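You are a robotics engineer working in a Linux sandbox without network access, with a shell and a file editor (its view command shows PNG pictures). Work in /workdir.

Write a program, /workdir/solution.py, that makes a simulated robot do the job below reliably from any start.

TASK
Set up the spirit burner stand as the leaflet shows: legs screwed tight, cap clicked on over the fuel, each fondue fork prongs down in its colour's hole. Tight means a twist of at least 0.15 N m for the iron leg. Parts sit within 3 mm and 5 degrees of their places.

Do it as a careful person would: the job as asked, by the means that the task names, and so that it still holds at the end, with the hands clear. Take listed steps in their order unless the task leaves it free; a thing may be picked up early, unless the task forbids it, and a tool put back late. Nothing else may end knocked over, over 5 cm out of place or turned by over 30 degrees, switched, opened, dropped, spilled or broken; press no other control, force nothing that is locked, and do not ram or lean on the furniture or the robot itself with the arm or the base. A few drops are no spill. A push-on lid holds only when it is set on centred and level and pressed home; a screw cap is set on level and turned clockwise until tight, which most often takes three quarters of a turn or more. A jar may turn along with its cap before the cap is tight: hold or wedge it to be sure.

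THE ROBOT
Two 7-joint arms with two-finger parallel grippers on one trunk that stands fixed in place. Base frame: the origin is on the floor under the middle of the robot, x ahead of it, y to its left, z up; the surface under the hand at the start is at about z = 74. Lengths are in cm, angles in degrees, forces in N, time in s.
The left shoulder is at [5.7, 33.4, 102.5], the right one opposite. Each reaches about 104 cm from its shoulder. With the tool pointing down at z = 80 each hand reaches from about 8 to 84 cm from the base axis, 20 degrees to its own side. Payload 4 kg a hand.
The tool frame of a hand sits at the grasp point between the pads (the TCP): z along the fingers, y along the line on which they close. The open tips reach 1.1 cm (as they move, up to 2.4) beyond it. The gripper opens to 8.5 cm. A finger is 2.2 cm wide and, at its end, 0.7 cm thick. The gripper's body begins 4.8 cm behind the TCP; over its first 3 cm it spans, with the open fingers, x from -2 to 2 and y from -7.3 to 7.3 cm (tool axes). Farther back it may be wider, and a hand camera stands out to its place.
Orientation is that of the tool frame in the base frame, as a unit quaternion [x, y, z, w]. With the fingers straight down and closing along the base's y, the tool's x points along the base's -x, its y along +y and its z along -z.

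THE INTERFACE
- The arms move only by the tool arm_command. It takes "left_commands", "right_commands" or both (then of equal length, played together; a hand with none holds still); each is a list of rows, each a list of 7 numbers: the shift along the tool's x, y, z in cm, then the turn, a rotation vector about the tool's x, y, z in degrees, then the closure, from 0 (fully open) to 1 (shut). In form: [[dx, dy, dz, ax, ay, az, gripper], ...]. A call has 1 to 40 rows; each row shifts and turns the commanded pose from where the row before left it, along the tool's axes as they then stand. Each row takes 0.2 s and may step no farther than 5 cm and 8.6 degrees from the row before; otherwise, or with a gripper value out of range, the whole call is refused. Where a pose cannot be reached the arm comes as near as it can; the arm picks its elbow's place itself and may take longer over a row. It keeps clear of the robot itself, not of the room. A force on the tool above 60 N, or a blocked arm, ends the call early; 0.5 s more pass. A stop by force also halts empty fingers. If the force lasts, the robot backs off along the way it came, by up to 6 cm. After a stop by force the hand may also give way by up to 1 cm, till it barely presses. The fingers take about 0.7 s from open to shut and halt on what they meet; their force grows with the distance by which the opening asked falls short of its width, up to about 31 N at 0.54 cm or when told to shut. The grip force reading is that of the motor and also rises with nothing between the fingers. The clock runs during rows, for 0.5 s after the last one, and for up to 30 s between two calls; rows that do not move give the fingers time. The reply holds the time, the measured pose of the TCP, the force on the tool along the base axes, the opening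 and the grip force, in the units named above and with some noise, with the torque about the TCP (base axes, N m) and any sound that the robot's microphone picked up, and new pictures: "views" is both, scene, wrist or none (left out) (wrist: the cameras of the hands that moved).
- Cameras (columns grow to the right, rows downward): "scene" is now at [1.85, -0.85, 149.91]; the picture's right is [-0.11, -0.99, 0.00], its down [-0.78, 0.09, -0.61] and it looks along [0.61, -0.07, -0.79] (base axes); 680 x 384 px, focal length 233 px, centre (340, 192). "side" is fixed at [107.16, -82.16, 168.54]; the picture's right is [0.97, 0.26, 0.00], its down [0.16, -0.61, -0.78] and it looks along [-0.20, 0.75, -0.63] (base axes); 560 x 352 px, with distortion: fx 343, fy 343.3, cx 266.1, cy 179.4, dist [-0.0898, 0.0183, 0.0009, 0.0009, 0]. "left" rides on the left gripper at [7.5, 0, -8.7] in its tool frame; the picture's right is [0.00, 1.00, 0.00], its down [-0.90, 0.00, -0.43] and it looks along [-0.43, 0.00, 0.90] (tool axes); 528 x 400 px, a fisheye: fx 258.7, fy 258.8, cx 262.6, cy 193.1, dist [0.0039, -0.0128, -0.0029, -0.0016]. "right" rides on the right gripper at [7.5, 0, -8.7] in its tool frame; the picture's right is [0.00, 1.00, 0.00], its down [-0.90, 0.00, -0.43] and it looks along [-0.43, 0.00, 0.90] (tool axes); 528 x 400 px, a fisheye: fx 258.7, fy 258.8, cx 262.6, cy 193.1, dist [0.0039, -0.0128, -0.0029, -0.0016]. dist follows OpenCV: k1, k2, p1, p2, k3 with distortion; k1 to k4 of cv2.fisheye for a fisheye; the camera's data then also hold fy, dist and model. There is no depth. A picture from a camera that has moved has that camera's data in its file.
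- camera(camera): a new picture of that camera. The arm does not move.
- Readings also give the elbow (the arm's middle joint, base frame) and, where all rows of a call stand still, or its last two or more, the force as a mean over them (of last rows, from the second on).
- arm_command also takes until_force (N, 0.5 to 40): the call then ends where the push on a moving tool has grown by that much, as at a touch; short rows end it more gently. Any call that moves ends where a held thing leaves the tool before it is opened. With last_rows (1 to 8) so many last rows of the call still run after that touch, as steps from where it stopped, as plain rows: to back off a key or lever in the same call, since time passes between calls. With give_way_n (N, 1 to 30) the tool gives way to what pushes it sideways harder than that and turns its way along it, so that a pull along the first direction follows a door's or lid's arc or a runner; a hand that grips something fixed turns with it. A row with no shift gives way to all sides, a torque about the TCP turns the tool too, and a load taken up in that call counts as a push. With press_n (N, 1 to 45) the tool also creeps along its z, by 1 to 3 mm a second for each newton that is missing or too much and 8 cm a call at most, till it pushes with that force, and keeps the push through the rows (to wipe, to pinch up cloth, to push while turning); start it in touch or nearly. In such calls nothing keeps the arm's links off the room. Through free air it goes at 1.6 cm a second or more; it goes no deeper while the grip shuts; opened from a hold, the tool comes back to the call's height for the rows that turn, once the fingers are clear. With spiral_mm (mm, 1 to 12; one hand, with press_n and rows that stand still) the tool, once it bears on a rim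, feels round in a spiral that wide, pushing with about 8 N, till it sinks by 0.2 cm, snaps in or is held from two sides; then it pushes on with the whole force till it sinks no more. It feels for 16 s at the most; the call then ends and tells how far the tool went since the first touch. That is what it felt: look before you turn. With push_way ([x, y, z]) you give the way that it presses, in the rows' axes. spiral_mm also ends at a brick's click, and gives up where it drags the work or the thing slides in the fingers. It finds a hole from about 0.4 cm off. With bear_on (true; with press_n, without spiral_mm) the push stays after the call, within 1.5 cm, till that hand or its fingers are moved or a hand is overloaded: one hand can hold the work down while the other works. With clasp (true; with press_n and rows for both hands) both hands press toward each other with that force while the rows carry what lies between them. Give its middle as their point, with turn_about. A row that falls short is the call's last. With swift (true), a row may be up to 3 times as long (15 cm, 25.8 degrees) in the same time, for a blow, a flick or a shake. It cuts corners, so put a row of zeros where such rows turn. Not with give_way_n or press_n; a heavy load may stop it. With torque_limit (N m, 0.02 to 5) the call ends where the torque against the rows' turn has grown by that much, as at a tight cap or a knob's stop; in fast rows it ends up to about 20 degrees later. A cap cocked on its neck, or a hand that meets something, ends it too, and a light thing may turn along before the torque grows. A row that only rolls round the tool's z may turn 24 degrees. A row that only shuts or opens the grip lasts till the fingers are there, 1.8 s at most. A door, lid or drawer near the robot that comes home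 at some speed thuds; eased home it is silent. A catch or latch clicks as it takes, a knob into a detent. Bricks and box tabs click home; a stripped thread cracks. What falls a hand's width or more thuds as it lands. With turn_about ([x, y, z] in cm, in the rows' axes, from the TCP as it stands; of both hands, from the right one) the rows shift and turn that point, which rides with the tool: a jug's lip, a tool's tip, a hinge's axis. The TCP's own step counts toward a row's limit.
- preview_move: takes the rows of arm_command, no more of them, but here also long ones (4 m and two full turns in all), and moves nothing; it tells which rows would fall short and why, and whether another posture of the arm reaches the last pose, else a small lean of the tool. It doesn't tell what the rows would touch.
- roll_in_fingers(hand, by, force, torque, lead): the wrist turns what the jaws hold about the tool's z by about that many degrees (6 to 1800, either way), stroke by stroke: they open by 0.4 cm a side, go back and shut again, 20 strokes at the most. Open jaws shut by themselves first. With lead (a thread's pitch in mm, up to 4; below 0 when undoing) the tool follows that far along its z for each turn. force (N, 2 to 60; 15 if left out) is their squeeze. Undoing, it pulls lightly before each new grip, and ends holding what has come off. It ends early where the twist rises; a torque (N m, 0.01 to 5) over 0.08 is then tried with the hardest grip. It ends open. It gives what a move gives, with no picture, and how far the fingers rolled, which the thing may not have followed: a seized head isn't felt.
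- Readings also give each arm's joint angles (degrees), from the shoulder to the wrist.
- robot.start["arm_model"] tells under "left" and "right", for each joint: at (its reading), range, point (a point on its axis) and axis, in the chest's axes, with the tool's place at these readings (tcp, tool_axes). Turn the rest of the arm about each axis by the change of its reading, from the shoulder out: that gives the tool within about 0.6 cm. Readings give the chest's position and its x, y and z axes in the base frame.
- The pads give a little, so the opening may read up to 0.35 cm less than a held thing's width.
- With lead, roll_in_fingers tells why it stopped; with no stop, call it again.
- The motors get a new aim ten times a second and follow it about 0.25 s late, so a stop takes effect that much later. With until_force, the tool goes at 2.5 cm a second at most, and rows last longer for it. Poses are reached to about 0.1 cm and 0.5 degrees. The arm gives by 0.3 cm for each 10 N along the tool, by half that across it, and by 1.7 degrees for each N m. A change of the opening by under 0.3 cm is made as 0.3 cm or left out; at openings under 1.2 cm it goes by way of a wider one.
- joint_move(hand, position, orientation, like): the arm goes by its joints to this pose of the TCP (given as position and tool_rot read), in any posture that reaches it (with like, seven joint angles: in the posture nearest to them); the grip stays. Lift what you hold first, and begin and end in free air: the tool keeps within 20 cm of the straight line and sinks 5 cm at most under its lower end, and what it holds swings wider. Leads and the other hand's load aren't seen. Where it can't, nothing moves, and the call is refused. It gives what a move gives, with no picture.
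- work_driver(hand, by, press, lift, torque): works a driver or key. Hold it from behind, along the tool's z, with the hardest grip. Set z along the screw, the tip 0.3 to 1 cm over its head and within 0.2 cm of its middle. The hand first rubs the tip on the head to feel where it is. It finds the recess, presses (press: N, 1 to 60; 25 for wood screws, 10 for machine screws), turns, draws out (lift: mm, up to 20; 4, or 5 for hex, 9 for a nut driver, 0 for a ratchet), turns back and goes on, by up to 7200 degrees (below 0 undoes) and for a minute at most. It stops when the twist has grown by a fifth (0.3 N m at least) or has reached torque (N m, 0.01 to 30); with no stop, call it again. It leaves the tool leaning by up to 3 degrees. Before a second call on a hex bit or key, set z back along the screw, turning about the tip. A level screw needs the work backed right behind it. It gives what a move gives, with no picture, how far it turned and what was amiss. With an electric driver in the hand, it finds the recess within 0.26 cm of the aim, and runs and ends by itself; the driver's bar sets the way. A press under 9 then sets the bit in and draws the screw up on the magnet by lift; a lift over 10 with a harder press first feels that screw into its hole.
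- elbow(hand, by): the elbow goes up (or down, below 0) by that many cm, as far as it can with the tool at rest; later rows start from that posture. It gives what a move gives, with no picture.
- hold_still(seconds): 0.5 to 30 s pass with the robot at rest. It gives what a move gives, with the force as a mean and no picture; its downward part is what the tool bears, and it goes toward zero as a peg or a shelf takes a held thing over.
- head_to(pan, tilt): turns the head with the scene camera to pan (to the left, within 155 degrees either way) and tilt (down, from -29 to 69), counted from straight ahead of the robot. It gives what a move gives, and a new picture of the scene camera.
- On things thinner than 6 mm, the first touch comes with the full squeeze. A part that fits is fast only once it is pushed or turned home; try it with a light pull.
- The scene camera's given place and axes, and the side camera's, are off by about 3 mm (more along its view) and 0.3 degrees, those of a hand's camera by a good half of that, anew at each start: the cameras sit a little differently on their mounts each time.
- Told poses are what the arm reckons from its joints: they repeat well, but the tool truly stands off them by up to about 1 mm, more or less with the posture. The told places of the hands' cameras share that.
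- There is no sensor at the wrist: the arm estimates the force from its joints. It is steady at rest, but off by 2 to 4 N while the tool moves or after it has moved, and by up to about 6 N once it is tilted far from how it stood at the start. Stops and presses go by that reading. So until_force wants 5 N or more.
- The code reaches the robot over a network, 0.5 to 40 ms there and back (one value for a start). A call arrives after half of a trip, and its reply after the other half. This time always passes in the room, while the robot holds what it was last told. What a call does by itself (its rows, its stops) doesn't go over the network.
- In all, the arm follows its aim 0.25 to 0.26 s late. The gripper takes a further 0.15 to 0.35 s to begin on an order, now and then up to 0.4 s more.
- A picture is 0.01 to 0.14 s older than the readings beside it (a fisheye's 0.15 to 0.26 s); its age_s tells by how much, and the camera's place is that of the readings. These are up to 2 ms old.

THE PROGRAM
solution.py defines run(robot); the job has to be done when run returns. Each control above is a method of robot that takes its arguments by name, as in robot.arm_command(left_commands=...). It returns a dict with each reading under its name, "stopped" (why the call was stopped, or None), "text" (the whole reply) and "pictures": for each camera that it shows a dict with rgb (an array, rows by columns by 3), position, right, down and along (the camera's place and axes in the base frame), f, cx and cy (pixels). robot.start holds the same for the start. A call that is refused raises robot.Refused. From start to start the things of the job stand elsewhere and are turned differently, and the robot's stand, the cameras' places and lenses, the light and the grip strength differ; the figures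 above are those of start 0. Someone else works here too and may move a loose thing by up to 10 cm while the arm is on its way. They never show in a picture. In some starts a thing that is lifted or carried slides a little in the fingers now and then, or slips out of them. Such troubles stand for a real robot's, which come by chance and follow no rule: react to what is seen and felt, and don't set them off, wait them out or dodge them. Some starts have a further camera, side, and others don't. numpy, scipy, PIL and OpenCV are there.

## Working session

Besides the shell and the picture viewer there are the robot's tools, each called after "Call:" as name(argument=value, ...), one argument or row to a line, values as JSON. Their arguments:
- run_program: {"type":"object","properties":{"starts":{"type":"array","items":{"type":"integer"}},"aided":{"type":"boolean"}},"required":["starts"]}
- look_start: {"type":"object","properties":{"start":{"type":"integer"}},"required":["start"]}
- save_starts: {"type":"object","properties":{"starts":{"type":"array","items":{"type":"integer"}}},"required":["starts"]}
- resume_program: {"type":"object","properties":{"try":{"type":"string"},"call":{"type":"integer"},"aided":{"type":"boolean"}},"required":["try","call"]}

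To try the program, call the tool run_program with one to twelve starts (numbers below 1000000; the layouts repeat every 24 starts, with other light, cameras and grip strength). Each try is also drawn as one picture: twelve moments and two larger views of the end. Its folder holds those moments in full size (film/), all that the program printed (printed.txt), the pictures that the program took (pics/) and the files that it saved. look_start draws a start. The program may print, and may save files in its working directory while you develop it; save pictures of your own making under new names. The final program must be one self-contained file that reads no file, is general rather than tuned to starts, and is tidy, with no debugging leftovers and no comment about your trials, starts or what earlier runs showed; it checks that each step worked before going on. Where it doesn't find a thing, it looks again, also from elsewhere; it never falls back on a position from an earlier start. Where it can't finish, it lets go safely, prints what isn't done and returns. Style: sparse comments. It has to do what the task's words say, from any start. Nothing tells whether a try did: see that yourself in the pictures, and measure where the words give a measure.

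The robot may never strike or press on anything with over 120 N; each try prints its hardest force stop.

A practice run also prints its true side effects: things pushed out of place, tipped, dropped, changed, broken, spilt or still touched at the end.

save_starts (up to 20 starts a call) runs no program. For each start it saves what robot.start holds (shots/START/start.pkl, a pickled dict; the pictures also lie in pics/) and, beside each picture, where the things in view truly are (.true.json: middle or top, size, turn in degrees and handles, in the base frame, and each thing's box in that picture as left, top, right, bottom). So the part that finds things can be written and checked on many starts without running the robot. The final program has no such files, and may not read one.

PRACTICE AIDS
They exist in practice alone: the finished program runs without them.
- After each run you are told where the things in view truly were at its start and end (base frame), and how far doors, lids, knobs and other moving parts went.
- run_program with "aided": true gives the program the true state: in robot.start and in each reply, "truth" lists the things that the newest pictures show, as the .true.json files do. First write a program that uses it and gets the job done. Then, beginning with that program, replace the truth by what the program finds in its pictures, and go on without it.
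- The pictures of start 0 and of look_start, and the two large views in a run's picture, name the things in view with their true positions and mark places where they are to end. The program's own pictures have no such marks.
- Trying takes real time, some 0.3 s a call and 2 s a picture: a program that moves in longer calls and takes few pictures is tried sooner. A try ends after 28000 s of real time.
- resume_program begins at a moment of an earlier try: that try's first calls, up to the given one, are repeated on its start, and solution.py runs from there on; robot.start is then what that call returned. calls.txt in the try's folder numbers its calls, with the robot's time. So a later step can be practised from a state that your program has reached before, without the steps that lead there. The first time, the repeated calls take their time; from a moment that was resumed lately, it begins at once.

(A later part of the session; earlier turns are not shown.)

```bash
cd /workdir && cat src/e_parts.py
```

```text
BLUISH, REDDISH, ORANGE = vec(-1, 0, 1), vec(1, -1.25, 0), vec(1, -0.5, -1)
TINTS = {"red": vec(0.6, -1, 0), "yellow": vec(0.3, 0.4, -1), "green": vec(-1, 1, 0), "blue": vec(-1, 0, 1)}


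def lying(p, yaw):
    return Pose(p, turn(UP, yaw) @ turn(Y, 90))


def pinch(point, yaw, tilt, width, floor):
    """The tool pose whose fingers close over the point and reach down to the floor height."""
    lean = np.sin(np.radians(tilt))
    tips = at_height(point, floor + 1.1 * abs(lean)) + 0.9 * lean * heading(yaw)
    return Pose(tips, tool_axes(yaw, tilt)).back(finger_tip(width))


class Hold:
    """Grips, in a part's frame, on a place of this width; the fingers open to gape around it."""

    def __init__(self, pose, width, gape, grasps):
        self.width, self.gape = width, gape
        self.grips = [pose.inverse() @ tool for tool, _ in grasps]
        self.costs = np.array([cost for _, cost in grasps])


class Thing:
    """Something on the table. Its origin is the middle of its foot; symmetry is a turn that leaves it the same."""
    solids, looks, outline, farthest, symmetry = (), (), None, 100, 360
    pivot, slant, slack = vec(0, 0, 0), 8, vec(0.8, 0.8, 0, 0, 0, 6)

    def __init__(self, name):
        self.name, self.pose, self.home = name, None, None
        self.sure, self.hints, self.refuted = False, [], []
        self.skin = np.concatenate([solid.skin() for solid in self.solids])
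        self.middle = (self.skin.min(0) + self.skin.max(0)) / 2
        self.radius = norm(self.skin - self.middle).max()

    @property
    def centre(self):
        return self.pose @ self.middle

    def look_for(self, pose):
        return min(self.looks, key=lambda look: abs(look.stance.z[2] - pose.z[2]))

    def alike(self, a, b):
        """Whether two roughly found poses agree."""
        look = self.look_for(a)
        pivot, level = look.stance.inverse() @ look.pivot, look.stance.R[0]
        turned = wrap(bearing(a.R @ level) - bearing(b.R @ level), look.period)
        return norm(a @ pivot - b @ pivot) < 3 and abs(turned) < 20 and abs(a.z[2] - b.z[2]) < 0.5

    def is_at(self, pose):
        return self.pose is not None and self.alike(pose, self.pose)

    def turned_right(self, pose, view):
        return pose

    def nearest(self, pose):
        """The same upright place, turned as near to the known pose as the symmetry allows."""
        if min(pose.z[2], self.pose.z[2]) < 0.7:
            return pose
        return pose @ flat([0, 0, 0], self.symmetry * round(wrap(self.pose.yaw - pose.yaw) / self.symmetry))

    def holds(self, pose, fine):
        """A fine hold is one that serves to fit the part, any other only to move it."""
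        return [Hold(pose, self.width, self.gape, self.grasps(pose, fine))]


class Board(Thing):
    """Its origin lies under the burner's seat, its x points to the fork block."""
    plate = Solid([-9.93, -9.45, 0], [17.45, 9.45, 2], bevel=0.15)
    block = Solid([12.5, -8.2, 2], [16.5, 8.2, 7])
    seat = drum(3.05, 2, 2.7)
    studs = 6.4 * heading(vec(90, 210, 330)) + 2 * UP
    solids = (plate, block, seat, *(drum(0.235, 2, 2.8, stud[:2]) for stud in studs))
    holes = {colour: vec(14.5, 4 * i - 6, 7.05) for i, colour in enumerate(TINTS)}
    width, gape, play, pivot = 6.1, 8.4, 2.0, vec(5, 0, 2)
    looks = [Look([patch("red", around(0.9, 7, 6, holes["red"][:2]))],
                  [*(patch(colour, around(0.9, 7, 6, hole[:2])) for colour, hole in list(holes.items())[1:]),
                   patch("cork", lattice([-9.1, -5, 0, 5], [-8.6, 8.6], [2])),
                   patch("wood", np.r_[lattice([-9, -4, 1, 6], [-11.8, 11.8], [1]), lattice([-12.3], [-8, 0, 8], [1])])],
                  pivot=holes["red"], turn=6)]

    def outline(self, eye):
        low = [self.plate.outline(eye, DARK, 1.0), self.seat.outline(eye, (DARK, BLUISH)),
               wall(circle(2.58, 2.7, (DARK, BLUISH), count=48, inward=True), 0.7, eye),
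               *(stud.outline(eye, (BRIGHT, BLUISH)) for stud in self.solids[3:])]
        discs = [circle(1.35, 7.05, TINTS[colour], hole[:2], 24) for colour, hole in self.holes.items()]
        holes = [circle(0.47, 7.05, DARK, hole[:2], 12) for hole in self.holes.values()]
        return np.concatenate([unhidden(np.concatenate(low), eye, [self.block]), *discs, *holes])

    def grasps(self, pose, fine):
        return [(pinch(pose.p, yaw, tilt, self.width, pose.p[2] + 2.1), abs(tilt) / 30)
                for yaw in range(0, 360, 15) for tilt in (0, 12, -12, 24, -24, 36, -36)]


class Leaflet(Thing):
    """Its origin is the middle of the sheet's lower edge, its x points to the reader."""
    sheet = Solid([-0.6, -21, 0], [0.2, 21, 29.9], R=turn(Y, -27))
    solids = (sheet, Solid([-19.5, -21, 0], [-7, 21, 12]), Solid([-7, -21, 0], [0, 21, 0.6]))
    farthest = 112
    across, lean = np.linspace(-20, 20, 7), turn(Y, -27).T
    looks = [Look([patch("grey", around(3, 0, 6, (-9.5, 0)))],
                  [patch("grey", lattice([0], across, [1, 4, 10, 16]) @ lean, X),
                   patch("grey", lattice([0], across, [22, 28.5]) @ lean, X),
                   patch("ground", lattice([1.5, 3.5], across, [0])),
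                   patch("ground", lattice([0], [-22.5, 22.5], [1, 3, 5]) @ lean)], pivot=(-9.5, 0, 0), turn=8, step=2.5),
             Look([patch("grey", around(5, 0, 8, (-9.5, 0)))],
                  [patch("grey", lattice([-18.5, -12, -5], across, [0.3]), -X),
                   patch("ground", lattice([-20.5, 5], across, [0])),
                   patch("ground", lattice([-18, -13, -8], [-22.5, 22.5], [0]))], pivot=(-9.5, 0, 0), turn=8, step=2.5)]


class Rest(Thing):
    solids = (Solid([-8.5, -8.5, 0], [8.5, 8.5, 1.55]),)
    looks = [Look([patch("pine", np.r_[around(3, 0.6, 8), around(6, 0.6)])],
                  [patch("pine", lattice([-7, -3.5, 0, 3.5, 7], [-8, -4.2, 0, 4.2, 8], [0.6])),
                   patch("wood", np.r_[lattice([-10, 10], [-8, -4.2, 0, 4.2, 8], [0.3]),
                                       lattice([-8, -4, 0, 4, 8], [-10, 10], [0.3])])], period=90, step=1.0)]


class Part(Thing):
    """A thing to be fitted. Steady and sliding say how far it may shift and turn between the fingers."""
    symmetry, play, tolerance = 0.1, 1.6, 0.4
    steady, sliding = vec(0.015, 0.05, 0.1, 0.2, 0.15, 0.2), vec(0.15, 0.1, 0.8, 0.5, 8, 0.5)

    def laid(self, spot):
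        """The poses in which it may be put down at a spot on the table."""
        return self.stood(spot)

    def stood(self, spot):
        return [flat(spot, yaw) for yaw in range(0, 360, 30)]

    def trued(self, pose, view):
        return pose

    def places(self, goal):
        return [goal @ flat([0, 0, 0], yaw) for yaw in range(0, 360, max(15, self.symmetry))]


class Round(Part):
    grip_floor, slant, slack = 0.3, 30, vec(0.8, 0.8, 0, 0, 0, 0)

    def grasps(self, pose, fine):
        tilts = (0, 12, -12) if fine else (0, 12, -12, 24, -24, 36, -36, 45, -45)
        floor = pose.p[2] + (self.grip_floor if fine else 0.3)
        return [(pinch(pose.p, yaw, tilt, self.width, floor), abs(tilt) / (8 if fine else 30))
                for yaw in range(0, 360, 15) for tilt in tilts]


class Cup(Round):
    solids = (drum(2.44, 0, 2.37),)
    width, gape, grip_floor, pivot = 4.9, 7.2, 0.95, 2 * UP
    looks = [Look([patch("copper", np.r_[around(2, 2.4), around(1, 2.4, 6)]), patch("ground", around(4.3, 1.2, 16))])]
    filled = False

    def outline(self, eye):
        rim = circle(2.44, 2.37, (DARK, BRIGHT), count=48)
        inside = circle(1.85, 3.2, BLUISH, count=36) if self.filled else circle(2.13, 2.37, (DARK, REDDISH), count=48)
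        return np.r_[self.solids[0].outline(eye, (REDDISH, BLUISH)), rim[facing(rim, eye) > 0], inside]


class Tin(Round):
    solids = (drum(2.05, 0, 2.8),)
    width, gape, grip_floor, pivot = 4.1, 6.4, 1.5, 2.8 * UP
    looks = [Look([patch("gel", np.r_[around(1.4, 2.8), around(0.6, 2.8, 4)]), patch("ground", around(4, 2, 16))])]

    def outline(self, eye):
        return np.r_[circle(1.85, 2.8, BLUISH, count=48), circle(2.05, 2.8, (BLUISH, BRIGHT), count=24)]


class Cap(Round):
    solids = (drum(2.85, 0, 2.2),)
    width, gape, pivot = 5.7, 7.8, 2.2 * UP
    looks = [Look([patch("grey", around(2.3, 2.2, 16)), patch("hole", around(0.25, 2.2, 3)),
                   patch("ground", around(4.4, 1.4, 16))])]

    def outline(self, eye):
        return np.r_[circle(2.85, 2.2, (BLUISH, BRIGHT), count=60), circle(0.72, 2.2, DARK, count=24)]


class Ring(Part):
    solids = (drum(7.8, 0, 0.82), drum(5.6, 0.82, 1.5))
    width, gape, symmetry = 4.05, 6.2, 120
    steady, sliding = vec(0.05, 0.1, 0.1, 1.5, 0.5, 0.5), vec(0.3, 0.15, 0.5, 6, 6, 3)
    holes = Board.studs - 1.18 * UP
    looks = [Look([patch("iron", np.r_[around(7.2, 1, 24), around(4.5, 1, 16)]), patch("ground", around(2.3, 0.5)),
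                   patch("ground", around(9, 0.5, 24))], step=1.0)]

    def outline(self, eye):
        found = [self.solids[0].outline(eye, (DARK, BLUISH), 0.5),
                 wall(circle(3.75, 0.82, (DARK, BLUISH), count=48, inward=True), 0.82, eye)]
        for hole in self.holes:
            rim, slope = circle(0.42, 0.82, (DARK, BLUISH), hole[:2], 20, True), (eye - hole) / (eye - hole)[2]
            found.append(wall(rim, 0.82, eye)[np.abs(rim[:, 6:8] @ slope[:2]) >= slope[:2] @ slope[:2]])
        return np.concatenate(found)

    def turned_right(self, pose, view):
        """The pose turned so that its holes lie where they show."""
        pixels = [view.project(pose @ around(radius, 0.6, 360)) for radius in (6.4, 5.75, 7.1)]
        hole, inner, outer = (view.sample(view.rgb, ring) for ring in pixels)
        odd = np.minimum(norm(hole - inner), norm(hole - outer)) * np.all([view.sees(ring) for ring in pixels], 0)
        odd = np.sqrt(ndimage.gaussian_filter1d(odd, 2, mode="wrap")).reshape(3, 120).sum(0)
        return pose @ flat([0, 0, 0], wrap(np.argmax(odd) - 90, 120))

    def grasps(self, pose, fine):
        """Across the flat, with one of the holes under the camera."""
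        found = []
        for hole, side, off, tilt in itertools.product((90, 210, 330), (1, -1), (60, 45, 75, 30), (0, 12, -12, 24, -24)):
            way = pose.yaw + hole + side * off
            tool = pinch(pose.p + 5.78 * heading(way), way + 90 * side, tilt, self.width, pose.p[2] + 0.12)
            found.append((tool, abs(tilt) / (8 if fine else 30) + abs(off - 60) / 40))
        return found


class Pot(Part):
    """Its x points along the handle."""
    solids = (drum(6.42, 0, 6.2), Solid([6, -1.2, 3.7], [13.4, 1.2, 6.8]))
    width, gape, symmetry, pivot = 0.48, 3.4, 360, 6 * UP
    steady, sliding = vec(0.05, 0.1, 0.1, 2, 0.5, 1), vec(0.3, 0.15, 0.6, 6, 8, 4)
    looks = [Look([patch("orange", around(6.17, 6.2, 24)), patch("cream", np.r_[around(5, 6.2), around(2.5, 6.2, 6)]),
                   patch("orange", around(6.3, 4, 24), around(1, -0.25, 24))],
                  [patch("orange", lattice([9, 10, 11, 12, 12.8], [-0.6, 0.6], [5.4]))], turn=8, step=0.8)]

    def outline(self, eye):
        root, end = vec(7.5, 0, 4.83), vec(12.8, 0, 5.5)
        aside = unit(np.cross(end - root, eye - root))
        handle = np.concatenate([segment(root + 0.98 * out, end + 1.19 * out, out, ORANGE, 0.3) for out in (aside, -aside)])
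        rim = circle(6.4, 6.18, ORANGE, count=90)
        return np.r_[circle(5.92, 6.18, vec(-0.6, 0.5, 0.5), count=90), unhidden(handle, eye, self.solids[:1]),
                     rim[(facing(rim, eye) < -0.05) & (rim[:, 0] < 6)]]

    def grasps(self, pose, fine):
        """On the rim, best with the handle in the camera's sight."""
        found = []
        for way, side, tilt in itertools.product(range(60, 301, 15), (1, -1), (0, 12, -12, 24, -24)):
            tool = pinch(pose @ (6.15 * heading(way)), pose.yaw + way + 90 * side, tilt, self.width, pose.p[2] + 3.8)
            found.append((tool, abs(tilt) / (10 if fine else 30) + (0 if 50 < side * wrap(way) < 125 else 1.5)))
        return found


class Leg(Part):
    solids = (drum(1.24, 0, 1.2), drum(0.56, 1.2, 5), drum(1.25, 5, 6.85), drum(0.7, 6.85, 8.5), drum(0.3, 8.5, 9.4))
    shape = Lathe((1.24, 0), (1.24, 0.95), (0.555, 1.57), (0.555, 4.98), (1.05, 4.98), (1.24, 5.2), (1.24, 6.6),
                  (1.0, 6.85), (0.555, 6.85), (0.7, 8.48), (0.31, 8.48), (0.31, 9.18), (0.1, 9.4))
    width, gape, pivot, slant = 2.48, 4.8, 4.7 * UP, 30
    looks = [Look([patch("brass", around(0.6, 5.95, 4))],
                  [patch("iron", lattice([0], [-0.7, 0, 0.7], [0.6])), patch("iron", lattice([0], [0], [2, 3, 4.1, 8])),
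                   patch("ground", np.r_[lattice([0], [-2, 2], [2.6, 3.8, 9]), lattice([0], [0], [-1.8, 10.8])])],
                  lying([0, 0, TABLE + 1.25], 0), (0, 0, 5.95)),
             Look([patch("brass", around(1, 6.4, 8)), patch("iron", around(0.8, 0.8, 6)),
                   patch("iron", lattice([0], [0], [2, 3, 4, 8, 8.7])), patch("ground", around(3.2, 0, 12))])]

    def outline(self, eye):
        edges, behind = self.shape.outline(eye, DARK)
        brass, on_brass = (np.abs(z - 5.92) < 0.95 for z in (edges[:, 2], behind))
        edges[brass, 9:] = np.tile([0.2, 0, -1], 2)
        return edges[(behind < 0) | on_brass & ~brass]

    def laid(self, spot):
        return [lying(spot + 1.25 * UP - 5 * heading(yaw), yaw) @ flat([0, 0, 0], roll)
                for yaw in range(0, 360, 30) for roll in (0, 24, -24)]

    def holds(self, pose, fine):
        """A lying leg can also be taken by its stem, with the hand leaning across it."""
        if fine or pose.z[2] > 0.7:
            return super().holds(pose, fine)
        stem, grasps = pose @ (3.3 * UP), []
        for roll, side in itertools.product((0, 14, -14, 21, -21, 27, -27, 31, -31), (0, 180)):
            beyond = (1.1 - 1.8 * abs(np.sin(np.radians(roll)))) / np.cos(np.radians(roll))
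            tool = Pose(stem, turn(pose.z, roll) @ tool_axes(bearing(pose.z) + side))
            grasps.append((tool.back(finger_tip(1.1) - beyond), 1 + (roll / 15) ** 2))
        return [*super().holds(pose, fine), Hold(pose, 1.1, 2.1, grasps)]

    def grasps(self, pose, fine):
        collar = pose @ (5.95 * UP)
        if pose.z[2] > 0.7:
            return [(Pose(collar, tool_axes(yaw, tilt)).back(1.4), abs(tilt) / 30)
                    for yaw in range(0, 360, 15) for tilt in ((0,) if fine else (0, 15, -15, 30, -30, 45, -45))]
        yaw, found = bearing(pose.z), []
        for tilt, side in itertools.product((45, 35, 25) if fine else range(-45, 46, 15), (0, 1)):
            tool = pinch(collar, yaw + 180 * side, tilt * (2 * side - 1), self.width, collar[2] - 1.1)
            found.append((tool, abs(tilt - 40 * fine) / 30))
        return found


class Fork(Part):
    """Its origin is between the points of the prongs, its z runs to the handle."""
    handle = Solid([-0.55, -0.55, 13], [0.55, 0.55, 22], bevel=0.1)
    solids = (handle, Solid([-0.2, -0.4, 0], [0.2, 0.4, 13]))
    width, gape, play, tolerance = 1.1, 3.0, 1.1, 2.5
    pivot, slack = 17.5 * UP, vec(0.8, 0.8, 0, 0, 0, 6)

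    def __init__(self, colour):
        super().__init__(colour + " fork")
        self.colour = colour
        self.looks = [Look([patch(colour, [0, 0, 17.5])],
                           [patch(colour, lattice([0], [0], np.linspace(13.4, 21.6, 9))),
                            patch("ground", np.r_[lattice([0], [-1.5, 1.5], [14, 17.5, 21]), lattice([0], [0], [23.2])])],
                           lying([0, 0, TABLE + 0.55], 0), self.pivot, 180, 6, 0.5)]

    def outline(self, eye):
        shaft = unhidden(wire(2.8 * UP, 12.6 * UP, 0.42, eye), eye, [self.handle])
        handle = self.handle.outline(eye, TINTS[self.colour], 0.25)
        ends = handle[np.abs(handle[:, 5]) < 0.5]
        return np.r_[handle, ends, ends, shaft]

    def turned_right(self, pose, view):
        """The lying pose, or its reverse about the handle if the shaft shows on the other side."""
        def shaft_seen(turned):
            trials = (pose.about(pose @ self.pivot, turn(UP, turned + off)) for off in range(-6, 7))
            return max(np.median(edge_profiles(view, wire(3 * UP, 12 * UP, 0.42, trial.inverse() @ view.pose.p),
                                               trial, 2)[3], 0).max() for trial in trials)

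        return pose.about(pose @ self.pivot, turn(UP, max((0, 180), key=shaft_seen)))

    def prongs(self, pose, view):
        """The point, in the fork's frame, where the middle of the prongs shows, and how plainly they show."""
        ys, zs = np.arange(-30, 31) * 0.025, np.arange(-120, 220) * 0.05
        pixels = view.project(pose @ lattice([0], ys, zs)).reshape(len(ys), len(zs), 2)
        strip = ndimage.gaussian_filter(view.sample(view.rgb, pixels), (1, 1.5, 0))

        def line(at, aside):
            left, middle, right = (strip[24 + at + k:37 + at + k] for k in (-aside, 0, aside))
            odd = np.minimum(norm(middle - left), norm(middle - right)) - norm(left - right) / 3
            return np.tanh(10 * np.maximum(odd, 0) / (middle.mean(2) + 25)) * view.sees(pixels)[24:37]

        pair, shaft = (ndimage.uniform_filter1d(shown, 51, axis=1, mode="constant")
                       for shown in (np.sqrt(line(-12, 9) * line(12, 9)) + line(-12, 9) + line(12, 9),
                                     np.max([line(at, 15) for at in (-4, 0, 4)], 0)))
        score = pair / 3 + 0.4 * (np.roll(shaft, -51, 1) - shaft)
        likely = score - 0.4 * np.tanh(((zs - 1.15) / 1.5) ** 2)
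        near = np.exp(30 * (likely - likely.max()))
        i, j = ndimage.center_of_mass(near * (near > 0.1))
        return vec(0, ys[24] + 0.025 * i, zs[0] + 0.05 * j), score[round(i), round(j)]

    def trued(self, pose, view):
        """The pose swung about the handle's front end so that the prongs lie where they show."""
        seen, plain = self.prongs(pose, view)
        if plain < 0.25:
            return pose
        front, eye = pose @ (13 * UP), view.pose.p
        ray = unit(pose @ seen - eye)
        reach = ray @ (front - eye)
        point = eye + ray * (reach + np.sqrt(max(11.85 ** 2 - norm(eye + reach * ray - front) ** 2, 0)))
        return pose.about(front, align(-pose.z, point - front))

    def laid(self, spot):
        return [lying(spot + 0.55 * UP - 13 * heading(yaw), yaw) for yaw in range(0, 360, 30)]

    def stood(self, spot):
        return []

    def grasps(self, pose, fine):
        """A fine one leans toward the prongs, so that they stay in the camera's sight."""
        point, yaw = pose @ (15.8 * UP), bearing(pose.z)
        if fine:
            floor = max(point[2] - 1.1, TABLE + 0.1)
            return [(pinch(point, yaw, -tilt, self.width, floor), abs(tilt - 45) / 15) for tilt in (50, 45, 40)]
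        return [(pinch(point, yaw + side, tilt, self.width, point[2] - 0.42), abs(tilt) / 30)
                for tilt in range(-45, 46, 15) for side in (0, 180)]


class World:
    def __init__(self):
        self.board, self.leaflet, self.rest = Board("board"), Leaflet("leaflet"), Rest("fork rest")
        self.cup, self.tin, self.cap = Cup("burner cup"), Tin("fuel tin"), Cap("burner cap")
        self.legs = [Leg(f"leg {number}") for number in (1, 2, 3)]
        self.ring, self.pot = Ring("pot ring"), Pot("caquelon")
        self.forks = [Fork(colour) for colour in Board.holes]
        self.parts = [self.cup, self.tin, self.cap, *self.legs, self.ring, self.pot, *self.forks]
        self.things = [self.board, self.leaflet, self.rest, *self.parts]
        self.low, self.high = vec(14, -90), vec(112, 90)

    def known(self, skip=()):
        return [thing for thing in self.things if thing.pose is not None and thing not in skip]

    def put(self, thing, pose):
        """Sets a thing's pose; the fitted parts go along with the board."""
        thing.pose = pose
        if thing.home is not None:
            thing.home = self.board.pose.inverse() @ pose
        for part in self.parts:
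            if thing is self.board and part.home is not None:
                part.pose = pose @ part.home

    def room(self, points, radii, skip=(), most=4.0):
        """The gap between each set of spheres and the things, up to most."""
        shape = points.shape[:-1]
        points, radii = points.reshape(-1, 3), np.broadcast_to(radii, shape).ravel()
        gap = np.full(len(points), most)
        low = np.flatnonzero(points[:, 2] - radii < TABLE + 28 + most)
        points, radii = points[low], radii[low]
        for thing in self.known(skip):
            near = np.flatnonzero(((points - thing.centre) ** 2).sum(1) < (thing.radius + radii + most) ** 2)
            for solid in set(thing.solids) - set(skip) if len(near) else ():
                gap[low[near]] = np.minimum(gap[low[near]], solid.distance(thing.pose, points[near]) - radii[near])
        return gap.reshape(shape).min(-1)

    def in_sight(self, points, eye, skip=()):
        seen = np.ones(len(points), bool)
        for thing in self.known(skip):
            for solid in thing.solids:
                seen &= ~solid.crossing(thing.pose, points, eye)[0]
        return seen
```

```bash
cd /workdir && cat src/f_plan.py src/g_arm.py
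```

```text
SWIVELS = (-30, -5, -55, -80, 20)
TRUNK = (Solid([-25, -17, 0], [9, 17, 165]), drum(7, 0, 109, (6, 33.3)), drum(7, 0, 109, (6, -33.3)))
PALM = np.array([(0, y, -6.8, 2.3) for y in (-1, 1)]
                + [(x, y, -10.4, 3.3) for x in (-2.7, 1.3) for y in (-1.6, 1.6)]
                + [(x, 0, -10.4, 2.9) for x in (5.5, 8)]
                + [(x, y, -15.2, 3.5) for x in (2, 5) for y in (-2.2, 2.2)]
                + [(0, 0, -15, 5), (0, 0, -19.5, 5.2), (0, 0, -24, 5.5)])
ROUGH_HAND = np.array([(0, 0, -3, 6.5), (2, 0, -12, 9), (0, 0, -22, 7)])


def hand_spheres(opening, load=None):
    """Rows of x, y, z and radius in the tool frame: both fingers, the palm and what is held."""
    half, tip = opening / 2, finger_tip(opening)
    finger = np.array([(x, half + 0.38, tip - z, 0.38) for x in (-0.85, 0, 0.85) for z in (0.28, 1.4, 2.7)]
                      + [(0, half + 0.8, tip - 1.7, 0.7), (0, half + 0.9, tip - 3.1, 0.8),
                         (-0.8, half + 1, tip - 4.8, 1.3), (0.8, half + 1, tip - 4.8, 1.3),
                         (0, half + 2, tip - 5.2, 1.5), (0, half / 2 + 3.3, -6.3, 2.1)])
    held = np.zeros((0, 4)) if load is None else np.c_[load.in_tool @ load.part.skin, 0 * load.part.skin[:, 0]]
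    return np.concatenate([finger, finger * [1, -1, 1, 1], PALM, held])


def carried(spheres, p, R):
    return p[..., None, :] + spheres[:, :3] @ np.swapaxes(R, -1, -2)


class Load:
    def __init__(self, part, in_tool, hold):
        self.part, self.in_tool, self.hold = part, in_tool, hold


class Planner:
    """Finds postures and ways for one arm among the things and past the other arm."""

    def __init__(self, hand, chain, world):
        self.chain, self.world = chain, world
        side = 1 if hand == "left" else -1
        self.parked = self.like(Pose([34, 56 * side, 107], tool_axes(100 * side)), vec(0, 0, -30, 0, 0, 90, 0))

    def pose(self, q):
        _, _, p, R = self.chain.forward(q[None])
        return Pose(p[0], R[0])

    def like(self, pose, q):
        """The joint angles for a pose in the same posture as q."""
        return self.chain.inverse(pose.p[None], pose.R[None], q[2], q[5] < 0)[0][0]

    def links(self, q):
        """Spheres along the upper arm, forearm and hand, and the tool's pose."""
        joints, _, p, R = self.chain.forward(q)
        shoulder, elbow, wrist = (joints[:, None, j] for j in (1, 3, 5))
        upper = shoulder + (elbow - shoulder) * vec(0.3, 0.55, 0.8, 1)[:, None]
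        fore = elbow + (wrist - elbow) * vec(0.25, 0.5, 0.75, 1)[:, None]
        radii = np.r_[8, 8, 8, 8.5, 7, 7, 7, 7.5, ROUGH_HAND[:, 3]]
        return np.concatenate([upper, fore, carried(ROUGH_HAND, p, R)], 1), radii, p, R

    def arm_room(self, q, others):
        points, radii, p, R = self.links(q)
        gap = self.world.room(points[:, 2:8], radii[2:8])
        for solid in TRUNK:
            gap = np.minimum(gap, (solid.distance(HERE, points[:, 5:]) - radii[5:]).min(1))
        gap = np.minimum(gap, (points[:, :8, 2] - radii[:8]).min(1) - TABLE - 4)
        own = norm(points[:, 8:, None] - points[:, None, :2]) - radii[8:, None] - radii[:2]
        other = norm(points[:, :, None] - others[:, :3]) - radii[:, None] - others[:, 3]
        return np.min([gap, own.min((1, 2)), other.min((1, 2)) - 1], 0), p, R

    def hand_room(self, p, R, spheres, skip, most=4.0):
        points = carried(spheres, p, R)
        return self.world.room(points, spheres[:, 3], skip, most), (points[..., 2] - spheres[:, 3]).min(-1) - TABLE

    def postures(self, runs, hands, others, near, skip=()):
        """The cost and the first joint angles of the best posture that lasts through each run of poses.

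        Hands gives, for each pose of a run, the hand's spheres and the room that they need.
        """
        p, R = (np.array([[getattr(pose, key) for pose in run] for run in runs]) for key in "pR")
        cost, best = np.full(len(runs), np.inf), np.zeros((len(runs), 7))
        span = norm(p + R @ self.chain.wrist_in_tool - self.chain.points[1])
        live = np.flatnonzero(((span > 25) & (span < 72.7)).all(1))
        tight = np.zeros(len(runs))
        for i, (spheres, need) in enumerate(hands):
            gap, height = self.hand_room(p[live, i], R[live, i], spheres, skip)
            tight[live] = np.maximum(tight[live], 0.6 / (0.3 + np.maximum(gap - need, 0)))
            live = live[(gap >= need) & (height > -0.05)]
        for swivel, flip in itertools.product(SWIVELS if len(live) else (), (False, True)):
            q, exact = self.chain.inverse(p[live].reshape(-1, 3), R[live].reshape(-1, 3, 3), swivel, flip)
            q, exact = q.reshape(len(live), -1, 7), exact.reshape(len(live), -1).all(1)
            margin, bend = self.chain.margin(q).min((1, 2)), np.abs(q[..., 5]).min(1)
            good = np.flatnonzero(exact & (margin > 3) & (bend > 12) & (np.ptp(q, axis=1).max(1) < 45))
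            if not len(good):
                continue
            gap = self.arm_room(q[good].reshape(-1, 7), others)[0].reshape(len(good), -1).min(1)
            price = (12 / margin[good] + 12 / bend[good] + abs(swivel + 30) / 60 + 0.4 * flip + tight[live[good]]
                     + joint_distance(q[good, 0], near) / 200 + np.where(gap > 0.5, 1 / (0.5 + np.abs(gap)), np.inf))
            better = price < cost[live[good]]
            cost[live[good[better]]], best[live[good[better]]] = price[better], q[good[better], 0]
        return cost, best


class Roadmap:
    """Ways between two postures, through postures around them; each link is checked when first needed."""

    def __init__(self, planner, start, goal, opening, load, others):
        self.planner, self.spheres, self.load, self.others = planner, hand_spheres(opening, load), load, others
        self.nodes, self.known = np.array([start, goal]), {}
        self.at_ends, self.ends = self.measures(self.nodes)
        self.wanted = vec(10, 1, 3 if load else 9, self.at_ends[:, 3].min() - 6)

    def measures(self, q):
        """The hand's and the arm's room, the height over the table and how level the load is; the tool's place."""
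        arm_gap, p, R = self.planner.arm_room(q, self.others)
        gap, height = self.planner.hand_room(p, R, self.spheres, [self.load.part] if self.load else [], 10.0)
        lean = np.zeros(len(q))
        if self.load and isinstance(self.load.part, (Round, Ring, Pot)):
            lean = np.degrees(np.arccos(np.clip((R @ self.load.in_tool.z)[:, 2], -1, 1)))
        return np.c_[gap, arm_gap, height, -lean], p

    def room(self, q):
        """The hand's room in each posture, 0 in a bad one; less is asked near the ends."""
        found, p = self.measures(q)
        ramps = self.at_ends + vec(-0.3, -0.3, -0.3, 99) + vec(0.12, 0.05, 0.3, 0) * norm(p[:, None] - self.ends)[..., None]
        enough = found >= np.minimum(self.wanted, ramps.min(1))
        return np.where(enough[:, 0], 10, found[:, 0]) * enough[:, 1:].all(1)

    def add(self, p, R, swivel, flip):
        chain = self.planner.chain
        q, exact = chain.inverse(p, R, swivel, flip)
        q = q[exact & (chain.margin(q).min(1) > 3) & (np.abs(q[:, 5]) > 8) & (np.abs(p[:, 1]) < 64)]
        self.nodes = np.r_[self.nodes, q[self.room(q) > 1] if len(q) else q]

    def add_exits(self, q):
        """Postures above one, and back along its fingers."""
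        pose = self.planner.pose(q)
        p = np.array([pose.back(back).p + up * UP for back in (0, 6, 12) for up in (0, 4, 9, 15, 22, 30)][1:])
        self.add(p, np.broadcast_to(pose.R, (len(p), 3, 3)), q[2], q[5] < 0)

    def scatter(self, count, rng):
        """Postures above and around the straight way between the ends."""
        start, goal = self.nodes[:2]
        a, b = self.planner.pose(start), self.planner.pose(goal)
        part, turned = np.clip(rng.uniform(-0.3, 1.3, count) + rng.normal(0, 0.15, (2, count)), 0, 1)
        wild = (rng.random(count) < 0.6) * rng.random(count)
        p = a.p + part[:, None] * (b.p - a.p) + wild[:, None] * rng.normal(0, 14, (count, 3)) * [1, 1, 0]
        p[:, 2] = np.minimum(p[:, 2] + 34 * rng.random(count) ** 2, 122)
        R = np.where((rng.random(count) < 0.5)[:, None, None],
                     a.R @ Rotation.from_rotvec(turned[:, None] * a.twist_to(b), degrees=True).as_matrix(),
                     self.planner.chain.forward(start + turned[:, None] * (goal - start))[3])
        R = Rotation.from_rotvec((wild ** 2 * rng.uniform(-4, 4, count))[:, None] * UP).as_matrix() @ R
        swivel = start[2] + part * (goal[2] - start[2]) + wild * rng.normal(0, 25, count)
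        self.add(p, R, swivel, np.where(rng.random(count) < part, goal[5], start[5]) < 0)

    def shortest(self, least):
        """The corners of the shortest way with that much room, or None."""
        length = joint_distance(self.nodes[:, None], self.nodes)
        length = 12 + length + length ** 2 / 300
        length[:, self.room(self.nodes) < least] = np.inf
        for (i, j), room in self.known.items():
            length[i, j] = length[j, i] = length[i, j] if room >= least else np.inf
        for _ in range(60):
            before = dijkstra(length, indices=1, return_predecessors=True)[1]
            if before[0] < 0:
                break
            way = [0]
            while way[-1] != 1:
                way.append(before[way[-1]])
            for i, j in zip(way, way[1:]):
                if (i, j) not in self.known:
                    self.known[i, j] = self.room(joint_line(*self.nodes[[i, j]])).min()
                if self.known[i, j] < least:
                    length[i, j] = length[j, i] = np.inf
                    near = joint_distance(self.nodes[:, None], self.nodes[[i, j]]) < 25
                    length[np.ix_(near[:, 0], near[:, 1])] += 5
                    length[np.ix_(near[:, 1], near[:, 0])] += 5
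                    break
            else:
                return self.nodes[way]
        return None

    def tightened(self, way, least):
        for i in [*range(1, len(way) - 1)] * 2:
            direct = joint_line(way[i - 1], way[i + 1])
            pull = direct[np.argmin(joint_distance(direct, way[i]))] - way[i]
            for corner in way[i] + vec(0.7, 0.45, 0.2)[:, None] * pull:
                if self.room(np.r_[joint_line(way[i - 1], corner), joint_line(corner, way[i + 1])]).min() >= least:
                    way[i] = corner
                    break
        return way

    def stops(self, way):
        """Postures along the way, the closer together the less room there is: a long swing strays."""
        found = []
        for q in map(joint_line, way, way[1:]):
            stride = 6 + 5 * np.clip((self.measures(q)[0][:, :3] + [0, 6, 0]).min(1), 0, 10)
            done = np.r_[0, np.cumsum(joint_distance(q[0], q[1]) / stride[1:])]
            parts = np.interp(np.linspace(0, done[-1], int(done[-1]) + 2)[1:], done, np.linspace(0, 1, len(q)))
            found += list(q[0] + parts[:, None] * (q[-1] - q[0]))
        return found

    def route(self, rng, planned=()):
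        """The postures to pass through, those planned if they still serve; none if no way is found."""
        way = [self.nodes[0], *planned]
        if planned and self.room(np.concatenate(list(map(joint_line, way, way[1:])))).min() > 1.2:
            return planned
        self.add_exits(self.nodes[0])
        self.add_exits(self.nodes[1])
        for least, count in ((4, 100), (4, 200), (3, 200), (2, 200), (2, 200), (1.5, 300), (1.2, 300)):
            self.scatter(count, rng)
            way = self.shortest(least)
            if way is not None:
                return self.stops(self.tightened(way, least))
        return []


def joint_distance(a, b):
    return norm((a - b) * [1, 1, 0.6, 0.8, 0.5, 0.6, 0.35])


def joint_line(a, b):
    return np.linspace(a, b, int(joint_distance(a, b) / 1.5) + 3)


class Slipped(Failed):
    pass


class Link:
    """The robot, with its newest readings."""

    def __init__(self, robot):
        self.robot, self.readings, self.sounds = robot, dict(robot.start), []

    def call(self, control, **arguments):
        try:
            reply = getattr(self.robot, control)(**arguments)
        except self.robot.Refused as refusal:
            raise Failed(f"{control} was refused: {refusal}") from None
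        self.readings.update(reply)
        if reply.get("heard"):
            self.sounds.append(str(reply["heard"]))
        return reply


GRIPPER_EDGES = np.concatenate([
    segment(np.multiply(a, mirror), np.multiply(b, mirror), np.multiply(out, mirror), DARK, norm(np.subtract(a, b)) / 5.5)
    for mirror in ((1, 1, 1), (1, -1, 1))
    for a, b, out in (((0.7, -4.26, 1.04), (-0.4, -4.26, 1.04), Y), ((-1.01, -4.26, 0.16), (-1.02, -4.26, -2.05), Y),
                      ((0.86, -5.48, -0.26), (0.78, -5.54, -1.92), -Y), ((1.27, -7.28, -4.52), (1.23, -7.09, -6.33), -Y),
                      ((1.93, -2.75, -5.18), (1.97, -2.27, -5.74), Y), ((1.92, -3.51, -6.04), (1.9, -2.88, -6.79), -Y),
                      ((-1.08, -6.04, -5.06), (-1.1, -5.87, -6.39), Y), ((1.36, -1.31, -5.07), (1.36, -0.79, -5.07), UP),
                      ((1.35, -0.53, -5.12), (1.39, -0.13, -5.25), UP))])


class Arm:
    def __init__(self, hand, link, world):
        start = link.readings
        chest = Pose(start["chest position"], np.array(start["chest axes"]).T)
        self.hand, self.link, self.world = hand, link, world
        self.planner = Planner(hand, Kinematics(start["arm_model"][hand], chest), world)
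        self.other, self.load = None, None
        self.closure = 1 - min(self.opening / 8.5, 1)
        self.mount, self.own_views = MOUNT, []
        self.rng = np.random.default_rng(1)

    def read(self, name):
        return np.array(self.link.readings[f"{self.hand}_{name}"], float)

    @property
    def pose(self):
        return Pose(self.read("position"), Rotation.from_quat(self.read("tool_rot")).as_matrix())

    @property
    def joints(self):
        return self.read("joint angles")

    @property
    def opening(self):
        return float(self.read("opening"))

    @property
    def is_parked(self):
        return joint_distance(self.joints, self.planner.parked) < 15

    def spheres(self, joints=None):
        points, radii, _, _ = self.planner.links((self.joints if joints is None else joints)[None])
        return np.c_[points[0], radii]

    def call(self, control, **arguments):
        reply = self.link.call(control, **arguments)
        if self.load:
            part = self.load.part
            if self.opening < 0.6 * self.load.hold.width - 0.1:
                self.load, part.sure = None, False
                raise Slipped(f"the {part.name} slipped out of the fingers")
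            part.pose = self.pose @ self.load.in_tool
        return reply

    def rows(self, rows, **options):
        rows = [[*map(float, row), float(self.closure)] for row in rows]
        for first in range(0, len(rows), 40):
            reply = self.call("arm_command", **{f"{self.hand}_commands": rows[first:first + 40]}, **options)
            if reply["stopped"]:
                break
        return reply

    def line(self, goal, step=2.0, **options):
        """Moves straight; tells whether it was stopped on the way."""
        start = self.pose
        twist, shift = start.twist_to(goal), goal.p - start.p
        count = int(max(norm(shift) / step, norm(twist) / 6)) + 1
        rows = [[*start.toward(goal, i / count).R.T @ shift / count, *twist / count] for i in range(count)]
        return bool(self.rows(rows, **options)["stopped"])

    def settle(self, goal):
        """Works off what the last move left over; tells whether the tool bears on something."""
        free = self.read("force")
        for _ in range(4):
            if norm(goal.p - self.pose.p) < 0.025 and norm(self.pose.twist_to(goal)) < 0.15:
                break
            self.line(goal)
            if norm(self.read("force") - free) > 9:
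                return True
        return False

    def grip(self, opening):
        self.closure = float(np.clip(1 - opening / 8.5, 0, 1))
        self.rows(np.zeros((2, 6)))

    def release(self, opening):
        self.load = None
        self.grip(opening)

    def travel(self, goal, planned=()):
        """Goes to these joint angles by a free way; where a swing fails, by another."""
        for attempt in range(4):
            if joint_distance(self.joints, goal) < 0.3:
                return
            way = Roadmap(self.planner, self.joints, goal, self.opening, self.load, self.other.spheres()).route(self.rng, planned)
            planned = ()
            if not way:
                raise Failed(f"the {self.hand} arm finds no free way")
            try:
                for stop in way:
                    for q in np.linspace(self.joints, stop, attempt + 2)[1:]:
                        self.swing(q)
                return
            except Failed as trouble:
                if isinstance(trouble, Slipped) or attempt == 3:
                    raise

    def swing(self, q):
        pose = self.planner.pose(q)
        reply = self.call("joint_move", hand=self.hand, position=pose.p.tolist(), like=q.tolist(),
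                          orientation=Rotation.from_matrix(pose.R).as_quat().tolist())
        if reply["stopped"]:
            raise Failed(f"the {self.hand} arm was stopped: {reply['stopped']}")

    def park(self):
        if not self.is_parked:
            self.travel(self.planner.parked)

    def look(self):
        self.call("hold_still", seconds=0.5)
        picture = self.call("camera", camera=self.hand)["pictures"][self.hand]
        if self.opening > 8.45 and len(self.own_views) < 8:
            self.calibrate(picture)
        return View(picture, self.mount, self.opening)

    def calibrate(self, picture):
        """Finds how the camera sits on the hand from the open gripper's outline."""
        view = View(picture)
        view.pose = MOUNT
        self.own_views.append(view)
        slack = [0.25, 0.25, 0.3, 0.2, 0.2, 0.2]
        fit = Fit(self.own_views, lambda eye: GRIPPER_EDGES, HERE, slack, (18, 10, 5, 3, 2), HERE)
        if fit.score > 0.5:
            self.mount = fit.pose.inverse() @ MOUNT
```

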